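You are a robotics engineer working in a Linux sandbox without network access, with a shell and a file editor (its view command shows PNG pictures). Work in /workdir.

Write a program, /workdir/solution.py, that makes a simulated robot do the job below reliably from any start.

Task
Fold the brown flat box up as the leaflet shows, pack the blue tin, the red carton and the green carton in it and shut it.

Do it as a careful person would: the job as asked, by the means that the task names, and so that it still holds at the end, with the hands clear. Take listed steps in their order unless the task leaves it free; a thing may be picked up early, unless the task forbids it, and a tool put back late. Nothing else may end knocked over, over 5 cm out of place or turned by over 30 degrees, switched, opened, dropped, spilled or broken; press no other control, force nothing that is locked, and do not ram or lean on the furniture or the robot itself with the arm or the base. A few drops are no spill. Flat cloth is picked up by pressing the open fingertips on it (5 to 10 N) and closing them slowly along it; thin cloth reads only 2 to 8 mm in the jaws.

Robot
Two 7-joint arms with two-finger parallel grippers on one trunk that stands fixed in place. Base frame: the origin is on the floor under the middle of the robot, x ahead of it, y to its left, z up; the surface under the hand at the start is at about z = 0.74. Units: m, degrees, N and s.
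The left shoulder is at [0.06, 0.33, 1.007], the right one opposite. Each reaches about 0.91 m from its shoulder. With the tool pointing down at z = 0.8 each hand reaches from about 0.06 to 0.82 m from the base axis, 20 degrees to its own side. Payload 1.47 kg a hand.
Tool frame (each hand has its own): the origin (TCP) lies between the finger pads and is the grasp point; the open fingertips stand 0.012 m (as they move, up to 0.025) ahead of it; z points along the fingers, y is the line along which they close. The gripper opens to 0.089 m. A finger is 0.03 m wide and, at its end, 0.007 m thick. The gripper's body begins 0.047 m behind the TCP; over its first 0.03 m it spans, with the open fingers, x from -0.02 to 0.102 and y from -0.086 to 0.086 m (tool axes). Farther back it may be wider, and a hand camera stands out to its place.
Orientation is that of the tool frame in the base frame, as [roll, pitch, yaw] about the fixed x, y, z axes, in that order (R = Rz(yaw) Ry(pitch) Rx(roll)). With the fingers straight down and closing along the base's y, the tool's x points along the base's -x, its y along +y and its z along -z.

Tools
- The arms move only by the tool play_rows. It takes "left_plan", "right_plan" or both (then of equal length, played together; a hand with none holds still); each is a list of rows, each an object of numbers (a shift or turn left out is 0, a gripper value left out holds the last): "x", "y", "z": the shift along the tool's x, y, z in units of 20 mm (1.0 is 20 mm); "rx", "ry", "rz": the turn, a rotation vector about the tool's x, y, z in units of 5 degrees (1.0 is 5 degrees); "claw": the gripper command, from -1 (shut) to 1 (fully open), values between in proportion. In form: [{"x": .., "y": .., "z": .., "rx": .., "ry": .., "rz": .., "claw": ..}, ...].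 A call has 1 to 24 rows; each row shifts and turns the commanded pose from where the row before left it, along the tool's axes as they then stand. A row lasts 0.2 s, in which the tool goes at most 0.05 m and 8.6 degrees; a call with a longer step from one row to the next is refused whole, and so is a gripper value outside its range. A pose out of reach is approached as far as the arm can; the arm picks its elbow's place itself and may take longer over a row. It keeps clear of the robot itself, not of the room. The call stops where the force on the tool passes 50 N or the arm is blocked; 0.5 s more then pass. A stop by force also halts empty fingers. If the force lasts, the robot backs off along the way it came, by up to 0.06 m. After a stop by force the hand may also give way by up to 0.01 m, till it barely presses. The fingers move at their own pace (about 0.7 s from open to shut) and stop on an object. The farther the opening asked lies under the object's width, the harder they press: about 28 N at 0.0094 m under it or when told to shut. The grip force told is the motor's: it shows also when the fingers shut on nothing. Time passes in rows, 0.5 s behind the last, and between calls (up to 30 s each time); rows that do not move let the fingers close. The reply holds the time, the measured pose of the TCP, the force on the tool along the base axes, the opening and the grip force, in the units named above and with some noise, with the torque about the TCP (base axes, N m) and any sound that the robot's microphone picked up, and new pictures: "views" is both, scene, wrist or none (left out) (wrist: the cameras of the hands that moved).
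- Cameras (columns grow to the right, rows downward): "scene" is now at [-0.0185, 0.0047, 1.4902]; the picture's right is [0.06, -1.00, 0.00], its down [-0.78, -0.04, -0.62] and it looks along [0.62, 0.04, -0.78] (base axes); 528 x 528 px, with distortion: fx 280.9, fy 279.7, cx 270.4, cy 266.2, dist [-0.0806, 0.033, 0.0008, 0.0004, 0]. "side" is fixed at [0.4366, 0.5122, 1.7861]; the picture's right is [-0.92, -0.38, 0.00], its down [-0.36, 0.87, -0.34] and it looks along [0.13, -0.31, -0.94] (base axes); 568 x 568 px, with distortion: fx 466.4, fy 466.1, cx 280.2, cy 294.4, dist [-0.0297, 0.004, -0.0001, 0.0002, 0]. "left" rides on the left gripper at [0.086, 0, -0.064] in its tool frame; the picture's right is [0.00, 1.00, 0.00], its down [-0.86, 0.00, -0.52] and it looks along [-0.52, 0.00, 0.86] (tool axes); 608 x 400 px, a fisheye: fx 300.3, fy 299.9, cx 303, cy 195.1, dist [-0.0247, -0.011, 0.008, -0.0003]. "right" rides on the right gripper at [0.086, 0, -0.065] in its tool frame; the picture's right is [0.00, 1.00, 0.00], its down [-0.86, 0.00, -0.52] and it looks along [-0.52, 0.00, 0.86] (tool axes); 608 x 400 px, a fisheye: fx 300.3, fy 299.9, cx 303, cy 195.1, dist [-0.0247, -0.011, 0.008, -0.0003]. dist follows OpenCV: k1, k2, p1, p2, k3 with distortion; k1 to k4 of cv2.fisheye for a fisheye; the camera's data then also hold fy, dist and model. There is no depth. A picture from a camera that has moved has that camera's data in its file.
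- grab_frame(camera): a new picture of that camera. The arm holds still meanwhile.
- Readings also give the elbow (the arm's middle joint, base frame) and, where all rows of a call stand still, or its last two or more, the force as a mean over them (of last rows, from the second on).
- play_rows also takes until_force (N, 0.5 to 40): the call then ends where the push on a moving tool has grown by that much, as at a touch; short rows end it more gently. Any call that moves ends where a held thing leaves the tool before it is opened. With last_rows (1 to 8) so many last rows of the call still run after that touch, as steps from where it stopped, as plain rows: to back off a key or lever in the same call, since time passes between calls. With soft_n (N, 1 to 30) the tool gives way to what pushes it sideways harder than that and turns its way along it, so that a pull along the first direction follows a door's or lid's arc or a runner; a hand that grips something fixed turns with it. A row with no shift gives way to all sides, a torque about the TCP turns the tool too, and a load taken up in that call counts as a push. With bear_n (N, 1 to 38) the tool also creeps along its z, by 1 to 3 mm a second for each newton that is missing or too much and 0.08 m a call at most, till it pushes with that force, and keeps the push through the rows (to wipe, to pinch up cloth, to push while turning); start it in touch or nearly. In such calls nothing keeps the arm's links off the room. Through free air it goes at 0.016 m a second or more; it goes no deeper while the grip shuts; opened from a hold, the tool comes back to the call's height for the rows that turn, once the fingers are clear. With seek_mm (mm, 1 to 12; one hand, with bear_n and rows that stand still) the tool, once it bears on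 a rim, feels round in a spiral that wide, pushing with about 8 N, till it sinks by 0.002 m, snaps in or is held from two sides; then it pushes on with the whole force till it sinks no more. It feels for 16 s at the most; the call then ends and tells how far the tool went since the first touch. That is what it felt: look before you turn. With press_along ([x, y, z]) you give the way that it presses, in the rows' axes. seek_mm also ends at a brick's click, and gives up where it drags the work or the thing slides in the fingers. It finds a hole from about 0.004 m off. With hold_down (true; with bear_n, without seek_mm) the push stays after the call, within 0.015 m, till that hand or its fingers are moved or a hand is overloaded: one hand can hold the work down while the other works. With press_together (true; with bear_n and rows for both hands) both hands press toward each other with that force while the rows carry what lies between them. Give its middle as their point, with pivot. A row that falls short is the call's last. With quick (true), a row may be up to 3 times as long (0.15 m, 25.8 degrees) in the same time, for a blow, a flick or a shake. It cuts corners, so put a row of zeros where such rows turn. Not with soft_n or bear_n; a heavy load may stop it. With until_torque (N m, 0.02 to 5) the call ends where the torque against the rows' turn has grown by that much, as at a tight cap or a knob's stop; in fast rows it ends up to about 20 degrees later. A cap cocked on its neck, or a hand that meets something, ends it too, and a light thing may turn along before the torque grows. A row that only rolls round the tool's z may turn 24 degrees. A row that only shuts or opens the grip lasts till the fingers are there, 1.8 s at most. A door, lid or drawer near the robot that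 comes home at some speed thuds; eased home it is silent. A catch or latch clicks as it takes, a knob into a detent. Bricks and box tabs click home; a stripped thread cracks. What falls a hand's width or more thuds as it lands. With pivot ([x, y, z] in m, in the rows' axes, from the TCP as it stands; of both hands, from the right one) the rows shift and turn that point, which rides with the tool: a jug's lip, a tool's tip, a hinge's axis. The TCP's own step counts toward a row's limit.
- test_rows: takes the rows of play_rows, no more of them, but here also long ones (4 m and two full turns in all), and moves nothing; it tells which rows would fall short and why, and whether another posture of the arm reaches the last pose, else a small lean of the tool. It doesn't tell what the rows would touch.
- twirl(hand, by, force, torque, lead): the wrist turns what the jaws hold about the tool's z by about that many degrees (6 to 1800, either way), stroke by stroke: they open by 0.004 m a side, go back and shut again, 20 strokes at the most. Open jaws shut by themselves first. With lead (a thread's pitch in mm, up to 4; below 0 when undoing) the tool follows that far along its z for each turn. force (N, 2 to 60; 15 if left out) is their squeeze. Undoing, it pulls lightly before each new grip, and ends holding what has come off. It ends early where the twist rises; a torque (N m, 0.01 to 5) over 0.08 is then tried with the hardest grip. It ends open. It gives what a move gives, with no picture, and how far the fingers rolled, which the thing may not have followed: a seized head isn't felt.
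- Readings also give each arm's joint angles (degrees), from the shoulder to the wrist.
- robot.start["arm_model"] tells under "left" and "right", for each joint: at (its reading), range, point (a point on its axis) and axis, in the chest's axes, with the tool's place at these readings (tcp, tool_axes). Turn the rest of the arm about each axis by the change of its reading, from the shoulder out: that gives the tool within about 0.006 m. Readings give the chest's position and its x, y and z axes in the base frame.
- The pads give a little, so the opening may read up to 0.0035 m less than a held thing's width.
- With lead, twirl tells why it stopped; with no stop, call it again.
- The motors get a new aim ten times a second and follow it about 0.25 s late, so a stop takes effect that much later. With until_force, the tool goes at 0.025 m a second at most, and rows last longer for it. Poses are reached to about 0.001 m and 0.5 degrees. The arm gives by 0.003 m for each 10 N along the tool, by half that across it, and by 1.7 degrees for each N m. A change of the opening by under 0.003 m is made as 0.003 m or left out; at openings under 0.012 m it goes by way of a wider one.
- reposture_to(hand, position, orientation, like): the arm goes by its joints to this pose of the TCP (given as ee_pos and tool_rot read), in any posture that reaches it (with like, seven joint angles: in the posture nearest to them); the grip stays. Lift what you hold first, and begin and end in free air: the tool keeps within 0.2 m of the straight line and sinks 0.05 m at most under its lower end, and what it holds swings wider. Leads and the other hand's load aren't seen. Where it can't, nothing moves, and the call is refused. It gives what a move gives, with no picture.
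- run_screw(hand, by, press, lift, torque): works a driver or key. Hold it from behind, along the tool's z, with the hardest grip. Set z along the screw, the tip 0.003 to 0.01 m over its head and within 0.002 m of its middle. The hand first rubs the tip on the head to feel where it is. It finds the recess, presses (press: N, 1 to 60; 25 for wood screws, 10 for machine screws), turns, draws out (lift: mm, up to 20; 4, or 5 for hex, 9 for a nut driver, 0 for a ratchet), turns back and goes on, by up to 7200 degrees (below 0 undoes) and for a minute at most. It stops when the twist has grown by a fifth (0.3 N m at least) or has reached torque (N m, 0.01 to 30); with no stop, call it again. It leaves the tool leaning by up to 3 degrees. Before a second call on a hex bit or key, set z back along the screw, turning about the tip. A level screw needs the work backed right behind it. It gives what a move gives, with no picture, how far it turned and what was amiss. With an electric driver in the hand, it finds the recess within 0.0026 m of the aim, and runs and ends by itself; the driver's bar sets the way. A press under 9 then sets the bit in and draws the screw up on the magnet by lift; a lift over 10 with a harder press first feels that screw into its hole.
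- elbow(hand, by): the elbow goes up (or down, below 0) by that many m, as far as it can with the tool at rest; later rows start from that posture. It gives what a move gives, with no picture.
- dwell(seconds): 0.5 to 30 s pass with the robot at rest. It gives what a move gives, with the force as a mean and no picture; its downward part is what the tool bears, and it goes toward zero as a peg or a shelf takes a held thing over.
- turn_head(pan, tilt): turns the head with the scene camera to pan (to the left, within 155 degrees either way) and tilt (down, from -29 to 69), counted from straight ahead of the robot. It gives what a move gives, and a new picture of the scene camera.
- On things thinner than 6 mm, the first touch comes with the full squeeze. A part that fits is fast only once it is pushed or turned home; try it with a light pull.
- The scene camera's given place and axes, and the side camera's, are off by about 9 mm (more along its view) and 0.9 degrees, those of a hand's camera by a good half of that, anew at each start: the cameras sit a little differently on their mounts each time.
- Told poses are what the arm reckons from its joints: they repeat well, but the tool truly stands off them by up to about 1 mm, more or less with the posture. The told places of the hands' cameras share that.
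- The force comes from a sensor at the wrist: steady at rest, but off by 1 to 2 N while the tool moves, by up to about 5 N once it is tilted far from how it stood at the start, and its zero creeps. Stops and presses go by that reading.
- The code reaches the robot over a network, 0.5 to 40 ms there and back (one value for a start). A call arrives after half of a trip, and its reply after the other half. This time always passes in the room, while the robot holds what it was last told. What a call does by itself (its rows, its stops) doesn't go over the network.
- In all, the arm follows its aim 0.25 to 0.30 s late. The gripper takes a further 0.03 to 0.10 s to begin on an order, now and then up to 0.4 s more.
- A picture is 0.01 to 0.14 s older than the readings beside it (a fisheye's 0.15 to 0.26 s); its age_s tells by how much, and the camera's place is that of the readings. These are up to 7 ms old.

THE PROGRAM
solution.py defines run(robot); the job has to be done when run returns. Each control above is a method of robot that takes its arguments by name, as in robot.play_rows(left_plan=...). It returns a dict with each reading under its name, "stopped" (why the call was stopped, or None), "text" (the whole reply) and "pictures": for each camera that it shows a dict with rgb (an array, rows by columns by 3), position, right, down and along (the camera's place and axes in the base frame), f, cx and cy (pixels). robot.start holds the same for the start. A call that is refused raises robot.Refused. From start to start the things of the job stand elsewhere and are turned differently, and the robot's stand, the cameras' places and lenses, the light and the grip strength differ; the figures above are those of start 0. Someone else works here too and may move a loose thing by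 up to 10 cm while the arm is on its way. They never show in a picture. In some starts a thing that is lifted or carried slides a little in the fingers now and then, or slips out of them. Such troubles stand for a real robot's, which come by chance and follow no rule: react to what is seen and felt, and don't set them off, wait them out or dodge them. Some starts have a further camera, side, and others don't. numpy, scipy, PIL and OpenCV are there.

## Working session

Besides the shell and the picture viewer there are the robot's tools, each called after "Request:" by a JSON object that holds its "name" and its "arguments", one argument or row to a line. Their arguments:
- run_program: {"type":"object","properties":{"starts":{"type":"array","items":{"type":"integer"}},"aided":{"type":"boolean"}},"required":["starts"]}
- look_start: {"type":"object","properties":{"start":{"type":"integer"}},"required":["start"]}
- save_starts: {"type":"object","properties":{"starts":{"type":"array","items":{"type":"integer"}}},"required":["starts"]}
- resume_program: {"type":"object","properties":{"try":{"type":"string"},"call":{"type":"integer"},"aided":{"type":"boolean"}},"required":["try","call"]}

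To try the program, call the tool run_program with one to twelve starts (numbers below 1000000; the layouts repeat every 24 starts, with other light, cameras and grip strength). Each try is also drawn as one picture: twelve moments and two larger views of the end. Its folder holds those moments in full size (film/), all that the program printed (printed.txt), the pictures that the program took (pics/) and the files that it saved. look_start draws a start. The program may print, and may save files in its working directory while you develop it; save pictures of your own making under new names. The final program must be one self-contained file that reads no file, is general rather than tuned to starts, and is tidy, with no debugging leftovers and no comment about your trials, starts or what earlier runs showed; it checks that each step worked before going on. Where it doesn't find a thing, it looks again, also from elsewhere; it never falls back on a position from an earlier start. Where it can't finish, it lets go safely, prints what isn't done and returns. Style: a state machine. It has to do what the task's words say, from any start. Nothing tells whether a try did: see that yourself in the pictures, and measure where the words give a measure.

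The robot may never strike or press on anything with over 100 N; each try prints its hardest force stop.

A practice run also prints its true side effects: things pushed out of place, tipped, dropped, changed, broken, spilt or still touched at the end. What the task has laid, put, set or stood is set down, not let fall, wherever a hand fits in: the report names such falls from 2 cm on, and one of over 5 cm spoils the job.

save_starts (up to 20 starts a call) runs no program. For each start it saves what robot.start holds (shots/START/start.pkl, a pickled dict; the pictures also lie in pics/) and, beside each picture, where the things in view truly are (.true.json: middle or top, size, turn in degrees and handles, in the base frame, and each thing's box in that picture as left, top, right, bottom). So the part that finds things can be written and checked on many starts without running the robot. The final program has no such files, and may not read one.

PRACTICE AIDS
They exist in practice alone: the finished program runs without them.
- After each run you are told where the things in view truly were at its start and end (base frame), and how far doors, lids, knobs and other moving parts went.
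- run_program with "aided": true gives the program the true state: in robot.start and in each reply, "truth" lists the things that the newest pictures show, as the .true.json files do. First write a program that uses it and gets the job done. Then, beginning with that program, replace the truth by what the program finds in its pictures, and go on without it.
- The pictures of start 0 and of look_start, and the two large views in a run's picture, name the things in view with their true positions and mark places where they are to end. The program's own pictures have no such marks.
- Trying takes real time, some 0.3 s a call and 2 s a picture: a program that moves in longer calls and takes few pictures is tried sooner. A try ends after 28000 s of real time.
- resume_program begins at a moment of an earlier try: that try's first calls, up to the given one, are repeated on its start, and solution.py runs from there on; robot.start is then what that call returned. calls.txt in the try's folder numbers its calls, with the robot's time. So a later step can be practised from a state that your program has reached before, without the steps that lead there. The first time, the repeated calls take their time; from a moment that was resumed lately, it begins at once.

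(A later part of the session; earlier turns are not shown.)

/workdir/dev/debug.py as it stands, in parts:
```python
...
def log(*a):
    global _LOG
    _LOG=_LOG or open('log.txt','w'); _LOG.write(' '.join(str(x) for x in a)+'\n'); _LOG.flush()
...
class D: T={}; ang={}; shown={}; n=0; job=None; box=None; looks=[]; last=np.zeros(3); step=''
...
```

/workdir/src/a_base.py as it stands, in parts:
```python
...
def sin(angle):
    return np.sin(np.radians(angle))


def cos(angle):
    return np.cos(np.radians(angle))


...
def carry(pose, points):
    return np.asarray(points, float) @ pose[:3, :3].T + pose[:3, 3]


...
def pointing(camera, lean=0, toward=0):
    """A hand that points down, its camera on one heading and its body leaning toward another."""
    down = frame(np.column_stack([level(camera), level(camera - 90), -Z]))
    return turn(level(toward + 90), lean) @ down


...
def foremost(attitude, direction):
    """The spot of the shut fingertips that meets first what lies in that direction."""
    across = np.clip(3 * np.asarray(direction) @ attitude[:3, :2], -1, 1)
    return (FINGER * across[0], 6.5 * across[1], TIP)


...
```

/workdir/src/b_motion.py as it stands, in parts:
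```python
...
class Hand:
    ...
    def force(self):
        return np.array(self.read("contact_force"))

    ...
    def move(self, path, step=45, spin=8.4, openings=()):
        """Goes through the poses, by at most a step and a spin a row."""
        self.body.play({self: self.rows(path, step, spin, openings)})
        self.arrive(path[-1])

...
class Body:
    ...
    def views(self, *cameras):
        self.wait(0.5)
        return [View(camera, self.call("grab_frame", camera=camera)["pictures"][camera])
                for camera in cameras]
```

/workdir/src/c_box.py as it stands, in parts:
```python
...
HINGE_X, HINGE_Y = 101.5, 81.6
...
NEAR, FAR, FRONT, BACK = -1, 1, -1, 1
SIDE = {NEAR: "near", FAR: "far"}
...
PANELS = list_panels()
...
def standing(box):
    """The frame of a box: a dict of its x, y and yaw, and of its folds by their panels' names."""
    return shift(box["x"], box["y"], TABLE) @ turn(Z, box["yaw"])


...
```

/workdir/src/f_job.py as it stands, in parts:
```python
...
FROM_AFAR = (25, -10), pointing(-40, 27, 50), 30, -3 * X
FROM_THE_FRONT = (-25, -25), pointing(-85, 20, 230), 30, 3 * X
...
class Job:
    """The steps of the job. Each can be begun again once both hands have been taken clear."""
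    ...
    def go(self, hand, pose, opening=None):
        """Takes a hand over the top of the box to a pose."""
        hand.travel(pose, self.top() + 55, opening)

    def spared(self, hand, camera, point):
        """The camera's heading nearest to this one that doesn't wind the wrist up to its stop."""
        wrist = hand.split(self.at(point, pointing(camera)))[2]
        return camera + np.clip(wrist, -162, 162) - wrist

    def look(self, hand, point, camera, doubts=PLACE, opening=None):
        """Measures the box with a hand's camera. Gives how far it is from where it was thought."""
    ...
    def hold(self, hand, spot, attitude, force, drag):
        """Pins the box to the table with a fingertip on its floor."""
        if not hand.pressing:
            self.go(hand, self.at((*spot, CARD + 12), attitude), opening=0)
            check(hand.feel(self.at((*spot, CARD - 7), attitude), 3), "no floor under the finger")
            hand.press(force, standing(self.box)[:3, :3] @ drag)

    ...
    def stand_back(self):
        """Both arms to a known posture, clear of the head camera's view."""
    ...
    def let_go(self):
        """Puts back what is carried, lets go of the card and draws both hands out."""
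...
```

Request:
{"name": "run_program", "arguments": {
  "starts": [16,17,0,18],
  "aided": true
}}

```text
start 16: the program ran to its end; ended at 137 s after 77 calls; force stops 0; side effects: none; picture: runs/038_start16/film.png
truly, at the start (base frame, m): brown flat box middle [0.449, 0.211, 0.741], turned 0.0 degrees; blue tin middle [0.43, -0.228, 0.755], turned -11.0 degrees; brown flat box inside top [0.449, 0.213, 0.743], turned 0.0 degrees; red carton middle [0.449, -0.146, 0.756], turned -16.0 degrees; green carton middle [0.467, -0.07, 0.755], turned -16.0 degrees; goods board middle [0.448, -0.152, 0.743], turned -13.0 degrees; brown flat box left side middle [0.323, 0.211, 0.741], turned to 0.0 degrees (shut 90.0, open 0.0); brown flat box front wall middle [0.449, 0.105, 0.741], turned to -0.0 degrees (shut 90.0, open 0.0); brown flat box back wall middle [0.449, 0.317, 0.741], turned to -0.0 degrees (shut 90.0, open 0.0); brown flat box wall top middle [0.449, 0.078, 0.741], turned to -0.0 degrees (shut 90.0, open 0.0); brown flat box left front ear middle [0.323, 0.104, 0.741], turned to -0.0 degrees (shut 90.0, open 0.0); brown flat box left back ear middle [0.324, 0.316, 0.741], turned to 0.0 degrees (shut 90.0, open 0.0); brown flat box inner wall middle [0.449, 0.051, 0.741], turned to 0.0 degrees (shut 90.0, open 0.0); brown flat box right side middle [0.575, 0.211, 0.741], turned to 0.0 degrees (shut 90.0, open 0.0); brown flat box right front ear middle [0.574, 0.103, 0.741], turned to -0.0 degrees (shut 90.0, open 0.0); brown flat box right back ear middle [0.574, 0.316, 0.741], turned to 0.0 degrees (shut 90.0, open 0.0)
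truly, at the end (base frame, m): brown flat box middle [0.447, 0.215, 0.741], turned 0.0 degrees; blue tin middle [0.43, -0.228, 0.755], turned -11.0 degrees; brown flat box inside top [0.447, 0.217, 0.743], turned 0.0 degrees; red carton middle [0.449, -0.146, 0.756], turned -16.0 degrees; green carton middle [0.467, -0.07, 0.755], turned -16.0 degrees; brown flat box right side middle [0.573, 0.215, 0.742], turned to 0.1 degrees (shut 90.0, open 0.0); brown flat box back wall middle [0.448, 0.321, 0.741], turned to 0.0 degrees (shut 90.0, open 0.0); brown flat box right back ear middle [0.573, 0.32, 0.742], turned to 0.1 degrees (shut 90.0, open 0.0); brown flat box front wall middle [0.447, 0.109, 0.742], turned to 0.0 degrees (shut 90.0, open 0.0); brown flat box left side middle [0.341, 0.216, 0.765], turned to 78.2 degrees (shut 90.0, open 0.0); brown flat box right front ear middle [0.572, 0.107, 0.742], turned to 0.0 degrees (shut 90.0, open 0.0); brown flat box wall top middle [0.446, 0.082, 0.742], turned to -0.0 degrees (shut 90.0, open 0.0); brown flat box left back ear middle [0.341, 0.321, 0.765], turned to -0.1 degrees (shut 90.0, open 0.0); brown flat box left front ear middle [0.34, 0.108, 0.765], turned to -0.1 degrees (shut 90.0, open 0.0); brown flat box inner wall middle [0.446, 0.055, 0.742], turned to -0.0 degrees (shut 90.0, open 0.0); brown flat box lid middle [0.448, 0.421, 0.741], turned to -0.0 degrees (shut 90.0, open 0.0)
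truly, parts that move: brown flat box left side turns from 90 (shut) to 0 (open) degrees: 0 at the start, 0 to 134.1 on the way, 78.2 at the end; brown flat box front wall turns from 90 (shut) to 0 (open) degrees: -0 at the start, -0 to -0 on the way, 0 at the end; brown flat box back wall turns from 90 (shut) to 0 (open) degrees: -0 at the start, -0 to 0.1 on the way, 0 at the end; brown flat box wall top turns from 90 (shut) to 0 (open) degrees: -0 at the start, -0 to -0 on the way, -0 at the end; brown flat box left front ear turns from 90 (shut) to 0 (open) degrees: -0 at the start, -0.1 to 0.1 on the way, -0.1 at the end; brown flat box left back ear turns from 90 (shut) to 0 (open) degrees: 0 at the start, -0.1 to 0.1 on the way, -0.1 at the end; brown flat box inner wall turns from 90 (shut) to 0 (open) degrees: 0 at the start, 0 to 0 on the way, -0 at the end; brown flat box right side turns from 90 (shut) to 0 (open) degrees: 0 at the start, 0 to 0.1 on the way, 0.1 at the end
Trouble in 'fold the near side': the panel's edge slipped off the finger
Trouble in 'fold the near side': the near side stands at 61 degrees

start 17: the program ran to its end; ended at 183 s after 101 calls; force stops 0; side effects: none; picture: runs/038_start17/film.png
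truly, at the start (base frame, m): brown flat box middle [0.425, 0.197, 0.741], turned 0.0 degrees; blue tin middle [0.257, -0.141, 0.755], turned -79.0 degrees; brown flat box inside top [0.425, 0.199, 0.743], turned 0.0 degrees; red carton middle [0.34, -0.128, 0.756], turned -84.0 degrees; green carton middle [0.417, -0.115, 0.755], turned -84.0 degrees; brown flat box back wall middle [0.424, 0.303, 0.741], turned to -0.0 degrees (shut 90.0, open 0.0); brown flat box left side middle [0.299, 0.197, 0.741], turned to 0.0 degrees (shut 90.0, open 0.0); brown flat box front wall middle [0.425, 0.091, 0.741], turned to -0.0 degrees (shut 90.0, open 0.0); goods board middle [0.334, -0.128, 0.743], turned -81.0 degrees; brown flat box right side middle [0.551, 0.198, 0.741], turned to 0.0 degrees (shut 90.0, open 0.0); brown flat box wall top middle [0.426, 0.064, 0.741], turned to -0.0 degrees (shut 90.0, open 0.0); brown flat box left back ear middle [0.299, 0.302, 0.741], turned to 0.0 degrees (shut 90.0, open 0.0); brown flat box left front ear middle [0.3, 0.089, 0.741], turned to -0.0 degrees (shut 90.0, open 0.0); brown flat box right back ear middle [0.55, 0.303, 0.741], turned to 0.0 degrees (shut 90.0, open 0.0); box leaflet middle [0.691, 0.187, 0.873], turned -99.0 degrees; brown flat box inner wall middle [0.426, 0.037, 0.741], turned to -0.0 degrees (shut 90.0, open 0.0)
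truly, at the end (base frame, m): brown flat box middle [0.356, 0.281, 0.741], turned 9.0 degrees; blue tin middle [0.257, -0.141, 0.755], turned -79.0 degrees; brown flat box inside top [0.356, 0.283, 0.743], turned 9.0 degrees; red carton middle [0.34, -0.128, 0.756], turned -84.0 degrees; green carton middle [0.417, -0.115, 0.755], turned -84.0 degrees; brown flat box left side middle [0.251, 0.265, 0.765], turned to 78.6 degrees (shut 90.0, open 0.0); brown flat box front wall middle [0.372, 0.176, 0.742], turned to 0.1 degrees (shut 90.0, open 0.0); brown flat box left front ear middle [0.267, 0.159, 0.765], turned to -1.2 degrees (shut 90.0, open 0.0); brown flat box wall top middle [0.376, 0.149, 0.742], turned to -0.0 degrees (shut 90.0, open 0.0); brown flat box inner wall middle [0.381, 0.123, 0.742], turned to -0.0 degrees (shut 90.0, open 0.0); brown flat box left back ear middle [0.235, 0.369, 0.765], turned to -1.2 degrees (shut 90.0, open 0.0); brown flat box back wall middle [0.341, 0.385, 0.741], turned to 0.0 degrees (shut 90.0, open 0.0); brown flat box right side middle [0.481, 0.3, 0.742], turned to 0.0 degrees (shut 90.0, open 0.0); brown flat box right front ear middle [0.497, 0.194, 0.742], turned to 0.1 degrees (shut 90.0, open 0.0); box leaflet middle [0.691, 0.187, 0.873], turned -99.0 degrees; brown flat box right back ear middle [0.465, 0.404, 0.742], turned to 0.3 degrees (shut 90.0, open 0.0)
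truly, parts that move: brown flat box back wall turns from 90 (shut) to 0 (open) degrees: -0 at the start, -0 to 0.1 on the way, 0 at the end; brown flat box left side turns from 90 (shut) to 0 (open) degrees: 0 at the start, 0 to 135.2 on the way, 78.6 at the end; brown flat box front wall turns from 90 (shut) to 0 (open) degrees: -0 at the start, -0 to 0.2 on the way, 0.1 at the end; brown flat box right side turns from 90 (shut) to 0 (open) degrees: 0 at the start, 0 to 5.3 on the way, 0 at the end; brown flat box wall top turns from 90 (shut) to 0 (open) degrees: -0 at the start, -0 to -0 on the way, -0 at the end; brown flat box left back ear turns from 90 (shut) to 0 (open) degrees: 0 at the start, -1.8 to 0.1 on the way, -1.2 at the end; brown flat box left front ear turns from 90 (shut) to 0 (open) degrees: -0 at the start, -1.8 to -0 on the way, -1.2 at the end; brown flat box right back ear turns from 90 (shut) to 0 (open) degrees: 0 at the start, 0 to 0.3 on the way, 0.3 at the end
Trouble in 'fold the far side': the panel's edge slipped off the finger
Trouble in 'fold the far side': the panel's edge slipped off the finger

start 0: the program ran to its end; ended at 118 s after 68 calls; force stops 1, the hardest at 50 N; side effects: none; picture: runs/038_start0/film.png
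truly, at the start (base frame, m): brown flat box middle [0.608, 0.269, 0.741], turned 26.0 degrees; blue tin middle [0.591, -0.067, 0.755], turned 179.0 degrees; brown flat box inside top [0.607, 0.271, 0.743], turned 26.0 degrees; red carton middle [0.587, -0.15, 0.756], turned 174.0 degrees; green carton middle [0.583, -0.228, 0.755], turned 174.0 degrees; brown flat box left back ear middle [0.449, 0.309, 0.741], turned to 0.0 degrees (shut 90.0, open 0.0); goods board middle [0.587, -0.144, 0.743], turned 177.0 degrees; brown flat box left side middle [0.495, 0.214, 0.741], turned to 0.0 degrees (shut 90.0, open 0.0); brown flat box left lid wing middle [0.412, 0.407, 0.741], turned to 0.0 degrees (shut 90.0, open 0.0); brown flat box back wall middle [0.561, 0.364, 0.741], turned to -0.0 degrees (shut 90.0, open 0.0); brown flat box lid middle [0.517, 0.455, 0.741], turned to -0.0 degrees (shut 90.0, open 0.0); brown flat box left front ear middle [0.542, 0.118, 0.741], turned to -0.0 degrees (shut 90.0, open 0.0); brown flat box lid flap middle [0.475, 0.541, 0.741], turned to 0.0 degrees (shut 90.0, open 0.0); brown flat box front wall middle [0.654, 0.174, 0.741], turned to -0.0 degrees (shut 90.0, open 0.0); brown flat box right back ear middle [0.674, 0.419, 0.741], turned to 0.0 degrees (shut 90.0, open 0.0); brown flat box wall top middle [0.666, 0.149, 0.741], turned to -0.0 degrees (shut 90.0, open 0.0)
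truly, at the end (base frame, m): brown flat box middle [0.609, 0.276, 0.741], turned 26.0 degrees; blue tin middle [0.591, -0.067, 0.755], turned 179.0 degrees; brown flat box inside top [0.609, 0.278, 0.743], turned 26.0 degrees; red carton middle [0.587, -0.15, 0.756], turned 174.0 degrees; green carton middle [0.583, -0.228, 0.755], turned 174.0 degrees; brown flat box right side middle [0.723, 0.33, 0.742], turned to 0.2 degrees (shut 90.0, open 0.0); brown flat box back wall middle [0.564, 0.371, 0.741], turned to 0.0 degrees (shut 90.0, open 0.0); brown flat box right back ear middle [0.677, 0.425, 0.742], turned to 0.3 degrees (shut 90.0, open 0.0); brown flat box front wall middle [0.655, 0.181, 0.742], turned to 0.1 degrees (shut 90.0, open 0.0); brown flat box right front ear middle [0.769, 0.233, 0.742], turned to 0.2 degrees (shut 90.0, open 0.0); brown flat box wall top middle [0.667, 0.156, 0.742], turned to -0.0 degrees (shut 90.0, open 0.0); brown flat box left side middle [0.496, 0.222, 0.743], turned to 4.3 degrees (shut 90.0, open 0.0); brown flat box inner wall middle [0.679, 0.132, 0.742], turned to -0.0 degrees (shut 90.0, open 0.0); brown flat box left back ear middle [0.451, 0.317, 0.743], turned to 0.3 degrees (shut 90.0, open 0.0); brown flat box lid middle [0.52, 0.462, 0.741], turned to -0.0 degrees (shut 90.0, open 0.0); brown flat box left front ear middle [0.543, 0.125, 0.743], turned to 0.2 degrees (shut 90.0, open 0.0)
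truly, parts that move: brown flat box left back ear turns from 90 (shut) to 0 (open) degrees: 0 at the start, 0 to 0.3 on the way, 0.3 at the end; brown flat box left side turns from 90 (shut) to 0 (open) degrees: 0 at the start, 0 to 4.3 on the way, 4.3 at the end; brown flat box left lid wing turns from 90 (shut) to 0 (open) degrees: 0 at the start, 0 to 0 on the way, 0 at the end; brown flat box back wall turns from 90 (shut) to 0 (open) degrees: -0 at the start, -0 to 0.1 on the way, 0 at the end; brown flat box lid turns from 90 (shut) to 0 (open) degrees: -0 at the start, -0.1 to -0 on the way, -0 at the end; brown flat box left front ear turns from 90 (shut) to 0 (open) degrees: -0 at the start, -0 to 0.2 on the way, 0.2 at the end; brown flat box lid flap turns from 90 (shut) to 0 (open) degrees: 0 at the start, 0 to 0 on the way, -0 at the end; brown flat box front wall turns from 90 (shut) to 0 (open) degrees: -0 at the start, -0 to 0.2 on the way, 0.1 at the end
Trouble in 'fold the near side': stopped in row 4 (left hand): the force on the tool passed its limit at 50 N (the readings are from after the stop); the commanded pose is now the measured one
Trouble in 'fold the near side': the panel's edge slipped off the finger

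start 18: the program ran to its end; ended at 119 s after 71 calls; force stops 1, the hardest at 50 N; side effects: none; picture: runs/038_start18/film.png
truly, at the start (base frame, m): brown flat box middle [0.457, 0.169, 0.741], turned -37.0 degrees; blue tin middle [0.372, -0.126, 0.755], turned -91.0 degrees; brown flat box inside top [0.458, 0.17, 0.743], turned -37.0 degrees; red carton middle [0.456, -0.131, 0.756], turned -96.0 degrees; green carton middle [0.534, -0.136, 0.755], turned -96.0 degrees; goods board middle [0.45, -0.131, 0.743], turned -93.0 degrees; brown flat box left side middle [0.357, 0.245, 0.741], turned to 0.0 degrees (shut 90.0, open 0.0); brown flat box front wall middle [0.393, 0.085, 0.741], turned to -0.0 degrees (shut 90.0, open 0.0); brown flat box back wall middle [0.521, 0.253, 0.741], turned to -0.0 degrees (shut 90.0, open 0.0); brown flat box wall top middle [0.376, 0.063, 0.741], turned to -0.0 degrees (shut 90.0, open 0.0); brown flat box left front ear middle [0.292, 0.159, 0.741], turned to -0.0 degrees (shut 90.0, open 0.0); brown flat box left back ear middle [0.42, 0.328, 0.741], turned to 0.0 degrees (shut 90.0, open 0.0); brown flat box inner wall middle [0.36, 0.041, 0.741], turned to 0.0 degrees (shut 90.0, open 0.0); brown flat box right side middle [0.557, 0.093, 0.741], turned to 0.0 degrees (shut 90.0, open 0.0); brown flat box right front ear middle [0.492, 0.007, 0.741], turned to -0.0 degrees (shut 90.0, open 0.0); brown flat box right back ear middle [0.62, 0.177, 0.741], turned to 0.0 degrees (shut 90.0, open 0.0)
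truly, at the end (base frame, m): brown flat box middle [0.457, 0.169, 0.741], turned -37.0 degrees; blue tin middle [0.372, -0.126, 0.755], turned -91.0 degrees; brown flat box inside top [0.458, 0.17, 0.743], turned -37.0 degrees; red carton middle [0.456, -0.131, 0.756], turned -96.0 degrees; green carton middle [0.534, -0.136, 0.755], turned -96.0 degrees; brown flat box left side middle [0.358, 0.243, 0.75], turned to 20.9 degrees (shut 90.0, open 0.0); brown flat box left front ear middle [0.294, 0.157, 0.75], turned to 0.1 degrees (shut 90.0, open 0.0); brown flat box left back ear middle [0.422, 0.327, 0.75], turned to 0.1 degrees (shut 90.0, open 0.0); brown flat box right side middle [0.558, 0.093, 0.742], turned to 0.1 degrees (shut 90.0, open 0.0); brown flat box back wall middle [0.521, 0.253, 0.742], turned to 0.0 degrees (shut 90.0, open 0.0); brown flat box right back ear middle [0.621, 0.177, 0.742], turned to 0.1 degrees (shut 90.0, open 0.0); brown flat box front wall middle [0.394, 0.084, 0.742], turned to 0.0 degrees (shut 90.0, open 0.0); brown flat box right front ear middle [0.493, 0.008, 0.742], turned to 0.0 degrees (shut 90.0, open 0.0); brown flat box wall top middle [0.377, 0.062, 0.742], turned to -0.0 degrees (shut 90.0, open 0.0); brown flat box inner wall middle [0.361, 0.041, 0.742], turned to -0.0 degrees (shut 90.0, open 0.0); brown flat box left lid wing middle [0.491, 0.406, 0.742], turned to -0.0 degrees (shut 90.0, open 0.0)
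truly, parts that move: brown flat box left side turns from 90 (shut) to 0 (open) degrees: 0 at the start, 0 to 49.4 on the way, 20.9 at the end; brown flat box front wall turns from 90 (shut) to 0 (open) degrees: -0 at the start, -0 to -0 on the way, 0 at the end; brown flat box back wall turns from 90 (shut) to 0 (open) degrees: -0 at the start, -0 to 0.1 on the way, 0 at the end; brown flat box wall top turns from 90 (shut) to 0 (open) degrees: -0 at the start, -0 to -0 on the way, -0 at the end; brown flat box left front ear turns from 90 (shut) to 0 (open) degrees: -0 at the start, -0 to 0.1 on the way, 0.1 at the end; brown flat box left back ear turns from 90 (shut) to 0 (open) degrees: 0 at the start, 0 to 0.1 on the way, 0.1 at the end; brown flat box inner wall turns from 90 (shut) to 0 (open) degrees: 0 at the start, 0 to 0 on the way, -0 at the end; brown flat box right side turns from 90 (shut) to 0 (open) degrees: 0 at the start, 0 to 0.1 on the way, 0.1 at the end
Trouble in 'fold the near side': the panel's edge slipped off the finger
Trouble in 'fold the near side': stopped in row 3 (right hand): the force on the tool passed its limit at 50 N (the readings are from after the stop); the commanded pose is now the measured one
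```

```bash
cd /workdir; ./L - '==|!!|LOOK|pry|press|STOP|SITE|push_up|fold_sid|slide' | sed 's/ (the readings.*//' | cut -c1-200
```

```text
## /workdir/runs/038_start0
== 0 find the flat box call 0 try 0 real 0
== 1 fold the near side call 16 try 0 real 63
19 press/hold t30 L[25.2 -7.9 3.4] F[-7.5 4.6 27.5]   |
20 press/hold t32 L[25.3 -7.9 3.4] F[0.9 -0.6 27.1]   |
LOOK 1 61/0.60 x 607>606.5(-1.5) y 269>269.2(-0.2) yaw 26>25.9(-0.2) NS 0>1.0(+1.0)
25 move/pry t38 R[-156.4 -9.4 3.1] F[-1.2 0.3 5. ]   |
26 move/pry t39 R[-169.4 -10. 0.8] F[0.1 0.3 -0.1]   |
27 move/pry t41 R[-161.9 -8.7 0.6] F[1. -0.4 1.8] STOP stopped in row 4 (left hand): the force on the tool passed its limit at 50 N
!! Trouble in 'fold the near side': stopped in row 4 (left hand): the force on the tool passed its limit at 50 N
LOOK 2 391/0.68 x 610>609.8(-0.5) y 271>271.2(+0.1) yaw 26>25.6(-0.1) NS 1>-0.5(-0.5)
== 1 fold the near side call 50 try 1 real 217
53 press/hold t90 L[25.9 -9.9 3.5] F[-5.6 3.6 28.5]   |
54 press/hold t92 L[25.9 -10. 3.6] F[-0.2 1.2 27.6]   |
55 press/hold t93 L[25.9 -10. 3.6] F[2.1 0.1 29.3]   |
LOOK 3 57/0.56 x 610>608.2(-2.4) y 271>271.3(-0.1) yaw 26>25.8(-0.1) NS -1>2.6(+2.6)
61 move/pry t106 R[-157. -8.6 2.6] F[-3.1 -0.8 7.4]   |
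62 move/pry t107 R[-170.8 -9.3 0. ] F[-1.4 -0.2 3.1]   |
63 move/pry t108 R[-162.3 -8.9 0.3] F[-21. -5.4 11.7]   |
64 move/pry t111 R[-138.1 -9. 32.8] F[0.2 0.7 0. ]   | NS=4 box[ 5.8 -0.5  0.1]
65 move/pry t113 R[-170.4 -9.7 32.5] F[0.2 0.6 0. ]   |
!! Trouble in 'fold the near side': the panel's edge slipped off the finger
## /workdir/runs/038_start16
== 0 find the flat box call 0 try 0 real 0
== 1 fold the near side call 16 try 0 real 69
19 press/hold t32 L[24.9 -9. 3.3] F[-5.4 1.2 29.8]   |
20 press/hold t33 L[24.9 -9. 3.3] F[1.2 -0.5 28.9]   |
LOOK 1 94/0.78 x 449>449.4(+0.6) y 211>211.5(+0.5) yaw 0>-0.1(-0.1) NS 0>2.2(+2.2)
25 move/pry t39 R[-155.6 -9.7 3.5] F[-1.9 -3.6 7.6]   |
26 move/pry t41 R[-168.5 -9.9 0.7] F[-0.1 0.1 -0.1]   |
27 move/pry t42 R[-164.5 -10. 1.3] F[-13.3 -3.3 2.9]   |
28 move/pry t46 R[-138.1 -9.9 34.9] F[0.1 -0.1 -0.2]   | NS=8
29 move/pry t47 R[-169.3 -9.8 35. ] F[0.1 -0.1 0. ]   |
!! Trouble in 'fold the near side': the panel's edge slipped off the finger
LOOK 2 478/0.75 x 448>448.2(+0.5) y 214>213.9(+0.2) yaw -0>-0.1(+0.1) NS 2>8.2(+0.6)
== 1 fold the near side call 51 try 1 real 229
54 press/hold t94 L[23.3 -10.8 3.4] F[-6. 1.1 30.5]   |
55 press/hold t95 L[23.3 -10.7 3.4] F[1.2 -2. 28.8]   |
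56 press/hold t96 L[23.3 -10.8 3.4] F[0.8 -0.6 28.9]   |
LOOK 3 85/0.77 x 448>448.8(+0.6) y 214>214.3(+0.7) yaw -0>-0.1(+0.1) NS 8>10.7(+3.1)
62 move/pry t108 R[-158.2 -10. 3.5] F[-1.2 -2.7 7. ]   | NS=-0
63 move/pry t109 R[-171.5 -10.2 1.4] F[0.2 0.1 -0.1]   | NS=6
64 move/pry t111 R[-164.7 -10.1 1. ] F[-13.2 -4.5 4.7]   |
65 move/pry t113 R[-143.8 -9.4 35.9] F[-6.8 -1.8 2.8]   | NS=57
66 move/pry t115 R[-171.2 -10.2 35.7] F[0.1 0.2 -0.1]   | NS=25
68 move/push_up t120 R[-121.3 -8.6 38.5] F[-3.4 1.1 1. ]   | NS=86
69 move/fold_sid t122 R[-92.1 -33.9 29.7] F[-3.8 0.2 1.5]   | NS=134
70 wait/fold_sid t129 l[22.8 -11.1 3.4] F[1.7 -0.5 30.1] r[-92. -33.9 29.6] F[-3.6 0.4 1.4]   |
71 move/fold_sid t130 R[-141.3 -36.1 38.9] F[0.2 0. -0.2]   | NS=78
LOOK 4 73/0.45 x 449>449.6(+1.2) y 214>214.9(+1.3) yaw -0>0.1(+0.4) NS 78>61.0(-17.2)
!! Trouble in 'fold the near side': the near side stands at 61 degrees
## /workdir/runs/038_start17
== 0 find the flat box call 0 try 0 real 0
== 1 fold the near side call 16 try 0 real 68
19 press/hold t31 L[23.3 -7.9 3.6] F[-5. 1.9 29.3]   |
20 press/hold t32 L[23.3 -7.9 3.6] F[-0.7 0.1 28.8]   |
21 press/hold t33 L[23.3 -7.9 3.6] F[1.9 0.5 29.2]   |
LOOK 1 113/0.76 x 425>425.0(+0.2) y 198>198.0(+0.6) yaw 0>-0.0(-0.2) NS 0>0.6(+0.6)
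26 move/pry t40 R[-156.6 -8.5 2.8] F[-0.8 -3.4 7.9]   |
27 move/pry t41 R[-169.7 -8.2 0.2] F[-0.4 -0.7 2.2]   |
28 move/pry t42 R[-164.1 -8.6 0.2] F[-11.9 -2.4 3.3]   |
29 move/pry t45 R[-148. -8.4 36.7] F[-13.2 -4.8 8.3]   | NS=49
30 move/pry t47 R[-169.5 -9. 34.6] F[0.1 0.3 -0.2]   | NS=21
32 move/push_up t52 R[-119.7 -6.9 37.3] F[-3.5 0.7 1.2]   | NS=88
33 move/fold_sid t54 R[-91.4 -32.8 28.5] F[-5.4 -0.5 1.8]   | NS=135
34 wait/fold_sid t60 l[24. -7.5 3.6] F[2.5 0.3 29.1] r[-91. -32.7 28.4] F[-5. -0.2 1.5]   | NFE=-2 NBE=-2
35 move/fold_sid t62 R[-139.7 -33.9 37.3] F[0.2 0.3 -0.2]   | NS=79
LOOK 2 91/0.59 x 425>425.8(+0.6) y 198>199.3(+1.9) yaw -0>-0.1(-0.3) NS 78>74.7(-4.2)
== 2 slide the blank into free room call 38 try 0 real 206
SITE {'x': 364.0, 'y': 300.0, 'yaw': 9.0} brink 188.0
43 move/slide t76 R[-156.4 61.1 19.6] F[-0.2 0.1 0. ] w3.0   | box[-59.9  98.3   9.2]
== 3 fold the far side call 44 try 0 real 243
48 press/hold t87 R[-23.9 -23.7 6.6] F[-3.4 -5.7 26.4]   |
49 press/hold t89 R[-24. -23.6 6.7] F[-3.9 -4.7 29.2]   |
50 press/hold t90 R[-24. -23.6 6.7] F[-4. -3.8 30. ]   |
51 press/hold t91 R[-23.9 -23.6 6.8] F[-2.1 -0.6 29.2]   |
LOOK 3 48/0.74 x 364>364.4(+0.4) y 300>299.6(+1.0) yaw 9>8.9(-0.4) FS 0>0.3(+0.2)
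57 move/pry t102 L[156.5 -25.7 3.3] F[-2.6 0.9 7.9]   | box[-0.5 -0.7  0.2]
58 move/pry t104 L[170.1 -25.4 0.8] F[-0.2 -0.1 0.1]   |
59 move/pry t105 L[163.4 -25.9 6.3] F[13.9 -0.7 -0.3]   | FS=5
60 move/pry t108 L[137.4 -25.7 36.1] F[-0.3 -0.2 0. ]   | FS=0
61 move/pry t109 L[169.5 -26. 35.2] F[-0.2 0.2 -0.1]   |
!! Trouble in 'fold the far side': the panel's edge slipped off the finger
LOOK 4 399/0.72 x 361>360.3(+1.1) y 289>289.1(+1.3) yaw 9>8.6(-0.2) FS 0>0.3(+0.1)
== 3 fold the far side call 83 try 1 real 445
86 press/hold t156 R[-26.6 -23.7 6.7] F[-3.7 -5.7 25.8]   |
87 press/hold t158 R[-26.6 -23.6 6.7] F[-3. -4.7 28.6]   |
88 press/hold t159 R[-26.6 -23.7 6.8] F[-2.5 -1.6 28.5]   |
LOOK 5 37/0.58 x 360>359.9(+0.3) y 289>289.5(+0.9) yaw 9>8.6(-0.2) FS 0>1.2(+1.0)
94 move/pry t170 L[157.1 -24.4 3.3] F[-2. 0.6 6. ] q[29 20 -23 130 14 32 -172]   |
95 move/pry t172 L[169.6 -25. 2.6] F[-0.2 0. 0. ] q[28 22 -22 128 15 32 -173]   |
96 move/pry t173 L[153.8 -25.6 3.2] F[1.2 0.3 2.9] q[29 20 -23 131 14 31 -172]   |
97 move/pry t176 L[137.1 -25.4 36.8] F[-0.6 -0. 0. ]   |
98 move/pry t178 L[170. -24.9 36.5] F[-0.3 0. 0.2] q[28 17 -24 127 11 37 -170]   |
!! Trouble in 'fold the far side': the panel's edge slipped off the finger
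## /workdir/runs/038_start18
== 0 find the flat box call 0 try 0 real 0
== 1 fold the near side call 16 try 0 real 65
19 press/hold t30 L[23.5 -9.3 3.5] F[-5.3 -0.5 29.7]   |
20 press/hold t31 L[23.5 -9.4 3.4] F[-0.2 -0.2 29.2]   |
21 press/hold t33 L[23.6 -9.3 3.5] F[1.6 -0.7 30.1]   |
LOOK 1 87/0.73 x 457>459.0(+2.4) y 168>168.4(-0.4) yaw -37>-36.8(+0.5) NS 0>-0.8(-0.8)
26 move/pry t39 R[-157.1 -9.6 2.8] F[0.3 -2.5 5.1]   |
27 move/pry t40 R[-169.4 -9.8 0.5] F[-0. -0.3 -0.2]   |
28 move/pry t42 R[-165.9 -10.3 2.9] F[-13.1 2.7 -0.3]   | NS=2
29 move/pry t44 R[-137.7 -9.9 35.5] F[-0.4 -0.2 0. ]   | NS=0
30 move/pry t46 R[-169.4 -10.4 35. ] F[-0. -0.3 -0.1]   |
!! Trouble in 'fold the near side': the panel's edge slipped off the finger
LOOK 2 492/0.79 x 456>456.8(-0.2) y 169>169.1(-0.8) yaw -37>-37.0(+0.0) NS -1>0.1(+0.1)
== 1 fold the near side call 52 try 1 real 224
55 press/hold t90 L[24.2 -10.3 3.4] F[-5. -1.2 28.9]   |
56 press/hold t92 L[24.2 -10.3 3.4] F[0.7 -0.4 28.4]   |
LOOK 3 87/0.66 x 457>460.6(+3.8) y 169>170.8(+1.0) yaw -37>-36.7(+0.5) NS 0>-1.7(-1.7)
62 move/pry t105 R[-156.9 -9.8 3.5] F[-0. -3.8 8.6]   |
63 move/pry t107 R[-170.1 -10.3 0.6] F[-0.2 0.2 1.6]   |
64 move/pry t108 R[-166.7 -10.9 1.1] F[-13.4 2.1 1. ]   |
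65 move/pry t111 R[-149.9 -11.5 37.6] F[-12.1 -3.4 6.9]   | NS=49
66 move/pry t112 R[-169.5 -10.8 34.1] F[0. -0.4 -0.1]   | NS=21
67 move/travel t114 R[-169.2 -13.4 1. ] F[0. 0.1 0.1] STOP stopped in row 3 (right hand): the force on the tool passed its limit at 50 N
!! Trouble in 'fold the near side': stopped in row 3 (right hand): the force on the tool passed its limit at 50 N
```

```bash
cd /workdir
cat > dev/x1.py <<'E'

def run(robot):
    j=Job(robot); j.stand_back(); j.body.views('scene'); j.box=dict(dict.fromkeys(PANELS,0.0),**D.box)
    def probe(s,N,drag,step):
        holder,hand=j.body.hands[::-s]; name=f"{SIDE[s]} side"; out=s*X; along=(-10 if s==NEAR else -25)*Y
        j.box.update(D.box)
        H=FROM_AFAR if s==NEAR else FROM_THE_FRONT
        j.hold(holder,H[0],H[1],30,drag*out)
        j.look(hand,(s*160,-30,70),180); j.box.update(D.box)
        att=pointing(j.spared(hand,180,out*150+along))
        def at(r,z): return j.at(out*(HINGE_X+r)+along+z*Z,att,foremost(att,-out))
        def rep(tag):
            I=np.linalg.inv(standing(D.box)); c=carry(I@hand.pose,foremost(att,-out)); a=D.ang[name]; F=I[:3,:3]@hand.force; Fh=I[:3,:3]@holder.force
            r,z=s*c[0]-HINGE_X,c[2]-1.5; fr,fz=s*F[0],F[2]
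            log(f"X {tag} a{a:.1f} z{c[2]:.1f} along{r*cos(a)+z*sin(a):.1f} up{-r*sin(a)+z*cos(a):.1f} N{fr*cos(a)+fz*sin(a):.1f} T{fr*sin(a)-fz*cos(a):.1f} Fy{F[1]:.1f} tilt{np.degrees(s*(I@hand.pose)[0,2]):.1f} H{Fh} box{carry(np.linalg.inv(standing(j.box)),(D.box['x'],D.box['y'],740))[:2]}")
        j.go(hand,at(53,12),opening=0); hand.move([at(53,4)],step=3); hand.move([at(53,-1.5)],step=1.5); rep('down')
        r,z=53,-1.5; way=standing(j.box)[:3,:3]@out
        for k in range(5):
            f=hand.force@way
            if f>N-1.5: break
            r-=9 if k==0 else min(6,(N-f)*0.65)
            z+=np.clip(0.4*(hand.force[2]-2),-1,3) if hand.force[2]>0.7 else -hand.height-1
            hand.move([at(r,z)],step=2); rep('push')
        for a in (3,6,9,12,16,20,25,30,40):
            hand.move([at(r*cos(a),z+(48+r)/2*sin(a))],step=step); rep(f'arc{a}')
            if hand.force@way<1: break
        hand.move([at(55,35)],step=8); rep('end')
        j.go(holder,j.at((-s*60,-s*220,130),pointing(-30*s))); j.stand_back()
    k=round(D.box['x'])
    N={449:19,457:19,608:19}.get(k,14)
    for s in (NEAR,FAR):
        try: probe(s,N,9,2)
        except Trouble as t: log('X',t); j.let_go(); j.stand_back()
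E
./B x=dev/x1.py
```

```text
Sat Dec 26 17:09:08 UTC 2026
```

Request:
{"name": "run_program", "arguments": {
  "starts": [16,1,0,18],
  "aided": true
}}

```text
start 16: the program ran to its end; ended at 114 s after 71 calls; force stops 0; side effects: none; picture: runs/039_start16/film.png
truly, at the start (base frame, m): brown flat box middle [0.449, 0.211, 0.741], turned 0.0 degrees; blue tin middle [0.43, -0.228, 0.755], turned -11.0 degrees; brown flat box inside top [0.449, 0.213, 0.743], turned 0.0 degrees; red carton middle [0.449, -0.146, 0.756], turned -16.0 degrees; green carton middle [0.467, -0.07, 0.755], turned -16.0 degrees; goods board middle [0.448, -0.152, 0.743], turned -13.0 degrees; brown flat box left side middle [0.323, 0.211, 0.741], turned to 0.0 degrees (shut 90.0, open 0.0); brown flat box front wall middle [0.449, 0.105, 0.741], turned to -0.0 degrees (shut 90.0, open 0.0); brown flat box back wall middle [0.449, 0.317, 0.741], turned to -0.0 degrees (shut 90.0, open 0.0); brown flat box wall top middle [0.449, 0.078, 0.741], turned to -0.0 degrees (shut 90.0, open 0.0); brown flat box left front ear middle [0.323, 0.104, 0.741], turned to -0.0 degrees (shut 90.0, open 0.0); brown flat box left back ear middle [0.324, 0.316, 0.741], turned to 0.0 degrees (shut 90.0, open 0.0); brown flat box inner wall middle [0.449, 0.051, 0.741], turned to 0.0 degrees (shut 90.0, open 0.0); brown flat box right side middle [0.575, 0.211, 0.741], turned to 0.0 degrees (shut 90.0, open 0.0); brown flat box right front ear middle [0.574, 0.103, 0.741], turned to -0.0 degrees (shut 90.0, open 0.0); brown flat box right back ear middle [0.574, 0.316, 0.741], turned to 0.0 degrees (shut 90.0, open 0.0)
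truly, at the end (base frame, m): brown flat box middle [0.444, 0.207, 0.742], turned 0.0 degrees; blue tin middle [0.43, -0.228, 0.755], turned -11.0 degrees; brown flat box inside top [0.444, 0.209, 0.743], turned 0.0 degrees; red carton middle [0.449, -0.146, 0.756], turned -16.0 degrees; green carton middle [0.467, -0.07, 0.755], turned -16.0 degrees; brown flat box left back ear middle [0.319, 0.312, 0.746], turned to 0.0 degrees (shut 90.0, open 0.0); brown flat box left lid wing middle [0.329, 0.417, 0.742], turned to 0.0 degrees (shut 90.0, open 0.0); brown flat box back wall middle [0.444, 0.313, 0.742], turned to -0.0 degrees (shut 90.0, open 0.0); brown flat box left side middle [0.319, 0.207, 0.746], turned to 11.4 degrees (shut 90.0, open 0.0); brown flat box lid middle [0.444, 0.414, 0.741], turned to 0.0 degrees (shut 90.0, open 0.0); brown flat box lid flap middle [0.444, 0.51, 0.741], turned to -0.0 degrees (shut 90.0, open 0.0); goods board middle [0.448, -0.152, 0.743], turned -13.0 degrees; brown flat box right back ear middle [0.569, 0.313, 0.747], turned to 0.1 degrees (shut 90.0, open 0.0); brown flat box left front ear middle [0.319, 0.1, 0.746], turned to -0.0 degrees (shut 90.0, open 0.0); brown flat box right lid wing middle [0.559, 0.417, 0.742], turned to 0.0 degrees (shut 90.0, open 0.0)
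truly, parts that move: brown flat box left side turns from 90 (shut) to 0 (open) degrees: 0 at the start, 0 to 34.2 on the way, 11.4 at the end; brown flat box front wall turns from 90 (shut) to 0 (open) degrees: -0 at the start, -0 to -0 on the way, 0 at the end; brown flat box back wall turns from 90 (shut) to 0 (open) degrees: -0 at the start, -0 to 0.1 on the way, -0 at the end; brown flat box wall top turns from 90 (shut) to 0 (open) degrees: -0 at the start, -0 to -0 on the way, -0 at the end; brown flat box left front ear turns from 90 (shut) to 0 (open) degrees: -0 at the start, -0 to -0 on the way, -0 at the end; brown flat box left back ear turns from 90 (shut) to 0 (open) degrees: 0 at the start, 0 to 0 on the way, 0 at the end; brown flat box inner wall turns from 90 (shut) to 0 (open) degrees: 0 at the start, 0 to 0 on the way, -0 at the end; brown flat box right side turns from 90 (shut) to 0 (open) degrees: 0 at the start, 0 to 35.6 on the way, 12.5 at the end

start 1: the program ran to its end; ended at 93 s after 54 calls; force stops 0; side effects: none; picture: runs/039_start1/film.png
truly, at the start (base frame, m): brown flat box middle [0.471, 0.168, 0.741], turned -6.0 degrees; blue tin middle [0.307, -0.16, 0.755], turned -69.0 degrees; brown flat box inside top [0.471, 0.17, 0.743], turned -6.0 degrees; red carton middle [0.387, -0.133, 0.756], turned -74.0 degrees; green carton middle [0.461, -0.108, 0.755], turned -74.0 degrees; brown flat box back wall middle [0.481, 0.273, 0.741], turned to -0.0 degrees (shut 90.0, open 0.0); brown flat box left back ear middle [0.356, 0.285, 0.741], turned to 0.0 degrees (shut 90.0, open 0.0); brown flat box left side middle [0.346, 0.18, 0.741], turned to 0.0 degrees (shut 90.0, open 0.0); goods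 board middle [0.381, -0.135, 0.743], turned -71.0 degrees; brown flat box lid middle [0.491, 0.373, 0.741], turned to 0.0 degrees (shut 90.0, open 0.0); brown flat box left lid wing middle [0.376, 0.388, 0.741], turned to 0.0 degrees (shut 90.0, open 0.0); brown flat box right back ear middle [0.606, 0.261, 0.741], turned to 0.0 degrees (shut 90.0, open 0.0); brown flat box front wall middle [0.461, 0.063, 0.741], turned to -0.0 degrees (shut 90.0, open 0.0); brown flat box right side middle [0.596, 0.156, 0.741], turned to 0.0 degrees (shut 90.0, open 0.0); brown flat box left front ear middle [0.336, 0.073, 0.741], turned to -0.0 degrees (shut 90.0, open 0.0); brown flat box inner wall middle [0.455, 0.009, 0.741], turned to 0.0 degrees (shut 90.0, open 0.0)
truly, at the end (base frame, m): brown flat box middle [0.468, 0.166, 0.741], turned -5.0 degrees; blue tin middle [0.307, -0.16, 0.755], turned -69.0 degrees; brown flat box inside top [0.468, 0.168, 0.743], turned -5.0 degrees; red carton middle [0.387, -0.133, 0.756], turned -74.0 degrees; green carton middle [0.461, -0.108, 0.755], turned -74.0 degrees; brown flat box left lid wing middle [0.373, 0.386, 0.742], turned to 0.0 degrees (shut 90.0, open 0.0); brown flat box left back ear middle [0.353, 0.283, 0.742], turned to 0.1 degrees (shut 90.0, open 0.0); brown flat box lid middle [0.488, 0.372, 0.742], turned to -0.0 degrees (shut 90.0, open 0.0); brown flat box back wall middle [0.478, 0.272, 0.742], turned to 0.0 degrees (shut 90.0, open 0.0); brown flat box left side middle [0.343, 0.178, 0.742], turned to 0.1 degrees (shut 90.0, open 0.0); thumb nut middle [0.545, -0.342, 0.748], turned 90.0 degrees; brown flat box lid flap middle [0.497, 0.467, 0.741], turned to -0.0 degrees (shut 90.0, open 0.0); goods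 board middle [0.381, -0.135, 0.743], turned -71.0 degrees; bearing cap middle [0.565, -0.389, 0.746], turned -90.0 degrees; double bearing middle [0.565, -0.437, 0.75], turned -90.0 degrees
truly, parts that move: brown flat box back wall turns from 90 (shut) to 0 (open) degrees: -0 at the start, -0 to 0.1 on the way, 0 at the end; brown flat box left back ear turns from 90 (shut) to 0 (open) degrees: 0 at the start, 0 to 0.1 on the way, 0.1 at the end; brown flat box left side turns from 90 (shut) to 0 (open) degrees: 0 at the start, 0 to 0.1 on the way, 0.1 at the end; brown flat box lid turns from 90 (shut) to 0 (open) degrees: 0 at the start, -0.1 to 0 on the way, -0 at the end; brown flat box left lid wing turns from 90 (shut) to 0 (open) degrees: 0 at the start, 0 to 0 on the way, 0 at the end; brown flat box right back ear turns from 90 (shut) to 0 (open) degrees: 0 at the start, 0 to 0.1 on the way, 0 at the end; brown flat box front wall turns from 90 (shut) to 0 (open) degrees: -0 at the start, -0 to -0 on the way, 0 at the end; brown flat box right side turns from 90 (shut) to 0 (open) degrees: 0 at the start, 0 to 39.1 on the way, 14.4 at the end

start 0: the program ran to its end; ended at 94 s after 51 calls; force stops 0; side effects: none; picture: runs/039_start0/film.png
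truly, at the start (base frame, m): brown flat box middle [0.608, 0.269, 0.741], turned 26.0 degrees; blue tin middle [0.591, -0.067, 0.755], turned 179.0 degrees; brown flat box inside top [0.607, 0.271, 0.743], turned 26.0 degrees; red carton middle [0.587, -0.15, 0.756], turned 174.0 degrees; green carton middle [0.583, -0.228, 0.755], turned 174.0 degrees; brown flat box left back ear middle [0.449, 0.309, 0.741], turned to 0.0 degrees (shut 90.0, open 0.0); goods board middle [0.587, -0.144, 0.743], turned 177.0 degrees; brown flat box left side middle [0.495, 0.214, 0.741], turned to 0.0 degrees (shut 90.0, open 0.0); brown flat box left lid wing middle [0.412, 0.407, 0.741], turned to 0.0 degrees (shut 90.0, open 0.0); brown flat box back wall middle [0.561, 0.364, 0.741], turned to -0.0 degrees (shut 90.0, open 0.0); brown flat box lid middle [0.517, 0.455, 0.741], turned to -0.0 degrees (shut 90.0, open 0.0); brown flat box left front ear middle [0.542, 0.118, 0.741], turned to -0.0 degrees (shut 90.0, open 0.0); brown flat box lid flap middle [0.475, 0.541, 0.741], turned to 0.0 degrees (shut 90.0, open 0.0); brown flat box front wall middle [0.654, 0.174, 0.741], turned to -0.0 degrees (shut 90.0, open 0.0); brown flat box right back ear middle [0.674, 0.419, 0.741], turned to 0.0 degrees (shut 90.0, open 0.0); brown flat box wall top middle [0.666, 0.149, 0.741], turned to -0.0 degrees (shut 90.0, open 0.0)
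truly, at the end (base frame, m): brown flat box middle [0.6, 0.27, 0.742], turned 26.0 degrees; blue tin middle [0.591, -0.067, 0.755], turned 179.0 degrees; brown flat box inside top [0.599, 0.272, 0.743], turned 26.0 degrees; red carton middle [0.587, -0.15, 0.756], turned 174.0 degrees; green carton middle [0.583, -0.228, 0.755], turned 174.0 degrees; brown flat box left lid wing middle [0.404, 0.408, 0.742], turned to 0.0 degrees (shut 90.0, open 0.0); brown flat box left back ear middle [0.441, 0.31, 0.742], turned to 0.2 degrees (shut 90.0, open 0.0); brown flat box left side middle [0.487, 0.215, 0.742], turned to 0.1 degrees (shut 90.0, open 0.0); brown flat box lid middle [0.509, 0.456, 0.741], turned to 0.0 degrees (shut 90.0, open 0.0); brown flat box back wall middle [0.553, 0.365, 0.741], turned to -0.0 degrees (shut 90.0, open 0.0); brown flat box lid flap middle [0.467, 0.542, 0.741], turned to -0.0 degrees (shut 90.0, open 0.0)
truly, parts that move: brown flat box left back ear turns from 90 (shut) to 0 (open) degrees: 0 at the start, 0 to 0.2 on the way, 0.2 at the end; brown flat box left side turns from 90 (shut) to 0 (open) degrees: 0 at the start, 0 to 0.1 on the way, 0.1 at the end; brown flat box left lid wing turns from 90 (shut) to 0 (open) degrees: 0 at the start, 0 to 0 on the way, 0 at the end; brown flat box back wall turns from 90 (shut) to 0 (open) degrees: -0 at the start, -0 to 0.1 on the way, -0 at the end; brown flat box lid turns from 90 (shut) to 0 (open) degrees: -0 at the start, -0.1 to -0 on the way, 0 at the end; brown flat box left front ear turns from 90 (shut) to 0 (open) degrees: -0 at the start, -0 to -0 on the way, 0 at the end; brown flat box lid flap turns from 90 (shut) to 0 (open) degrees: 0 at the start, 0 to 0 on the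 way, -0 at the end; brown flat box front wall turns from 90 (shut) to 0 (open) degrees: -0 at the start, -0 to 0.1 on the way, 0.1 at the end

start 18: the program ran to its end; ended at 92 s after 50 calls; force stops 0; side effects: none; picture: runs/039_start18/film.png
truly, at the start (base frame, m): brown flat box middle [0.457, 0.169, 0.741], turned -37.0 degrees; blue tin middle [0.372, -0.126, 0.755], turned -91.0 degrees; brown flat box inside top [0.458, 0.17, 0.743], turned -37.0 degrees; red carton middle [0.456, -0.131, 0.756], turned -96.0 degrees; green carton middle [0.534, -0.136, 0.755], turned -96.0 degrees; goods board middle [0.45, -0.131, 0.743], turned -93.0 degrees; brown flat box left side middle [0.357, 0.245, 0.741], turned to 0.0 degrees (shut 90.0, open 0.0); brown flat box front wall middle [0.393, 0.085, 0.741], turned to -0.0 degrees (shut 90.0, open 0.0); brown flat box back wall middle [0.521, 0.253, 0.741], turned to -0.0 degrees (shut 90.0, open 0.0); brown flat box wall top middle [0.376, 0.063, 0.741], turned to -0.0 degrees (shut 90.0, open 0.0); brown flat box left front ear middle [0.292, 0.159, 0.741], turned to -0.0 degrees (shut 90.0, open 0.0); brown flat box left back ear middle [0.42, 0.328, 0.741], turned to 0.0 degrees (shut 90.0, open 0.0); brown flat box inner wall middle [0.36, 0.041, 0.741], turned to 0.0 degrees (shut 90.0, open 0.0); brown flat box right side middle [0.557, 0.093, 0.741], turned to 0.0 degrees (shut 90.0, open 0.0); brown flat box right front ear middle [0.492, 0.007, 0.741], turned to -0.0 degrees (shut 90.0, open 0.0); brown flat box right back ear middle [0.62, 0.177, 0.741], turned to 0.0 degrees (shut 90.0, open 0.0)
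truly, at the end (base frame, m): brown flat box middle [0.456, 0.164, 0.741], turned -37.0 degrees; blue tin middle [0.372, -0.126, 0.755], turned -91.0 degrees; brown flat box inside top [0.457, 0.166, 0.743], turned -37.0 degrees; red carton middle [0.456, -0.131, 0.756], turned -96.0 degrees; green carton middle [0.534, -0.136, 0.755], turned -96.0 degrees; brown flat box left back ear middle [0.419, 0.324, 0.742], turned to 0.1 degrees (shut 90.0, open 0.0); brown flat box left side middle [0.355, 0.24, 0.742], turned to 0.1 degrees (shut 90.0, open 0.0); brown flat box left lid wing middle [0.489, 0.401, 0.742], turned to 0.0 degrees (shut 90.0, open 0.0); brown flat box left front ear middle [0.291, 0.153, 0.742], turned to 0.0 degrees (shut 90.0, open 0.0); brown flat box back wall middle [0.519, 0.249, 0.741], turned to 0.0 degrees (shut 90.0, open 0.0); goods board middle [0.45, -0.131, 0.743], turned -93.0 degrees
truly, parts that move: brown flat box left side turns from 90 (shut) to 0 (open) degrees: 0 at the start, 0 to 0.1 on the way, 0.1 at the end; brown flat box front wall turns from 90 (shut) to 0 (open) degrees: -0 at the start, -0 to -0 on the way, 0 at the end; brown flat box back wall turns from 90 (shut) to 0 (open) degrees: -0 at the start, -0 to 0.1 on the way, 0 at the end; brown flat box wall top turns from 90 (shut) to 0 (open) degrees: -0 at the start, -0 to -0 on the way, -0 at the end; brown flat box left front ear turns from 90 (shut) to 0 (open) degrees: -0 at the start, -0 to -0 on the way, 0 at the end; brown flat box left back ear turns from 90 (shut) to 0 (open) degrees: 0 at the start, 0 to 0.1 on the way, 0.1 at the end; brown flat box inner wall turns from 90 (shut) to 0 (open) degrees: 0 at the start, 0 to 0 on the way, -0 at the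 end; brown flat box right side turns from 90 (shut) to 0 (open) degrees: 0 at the start, 0 to 35.9 on the way, 13 at the end
```

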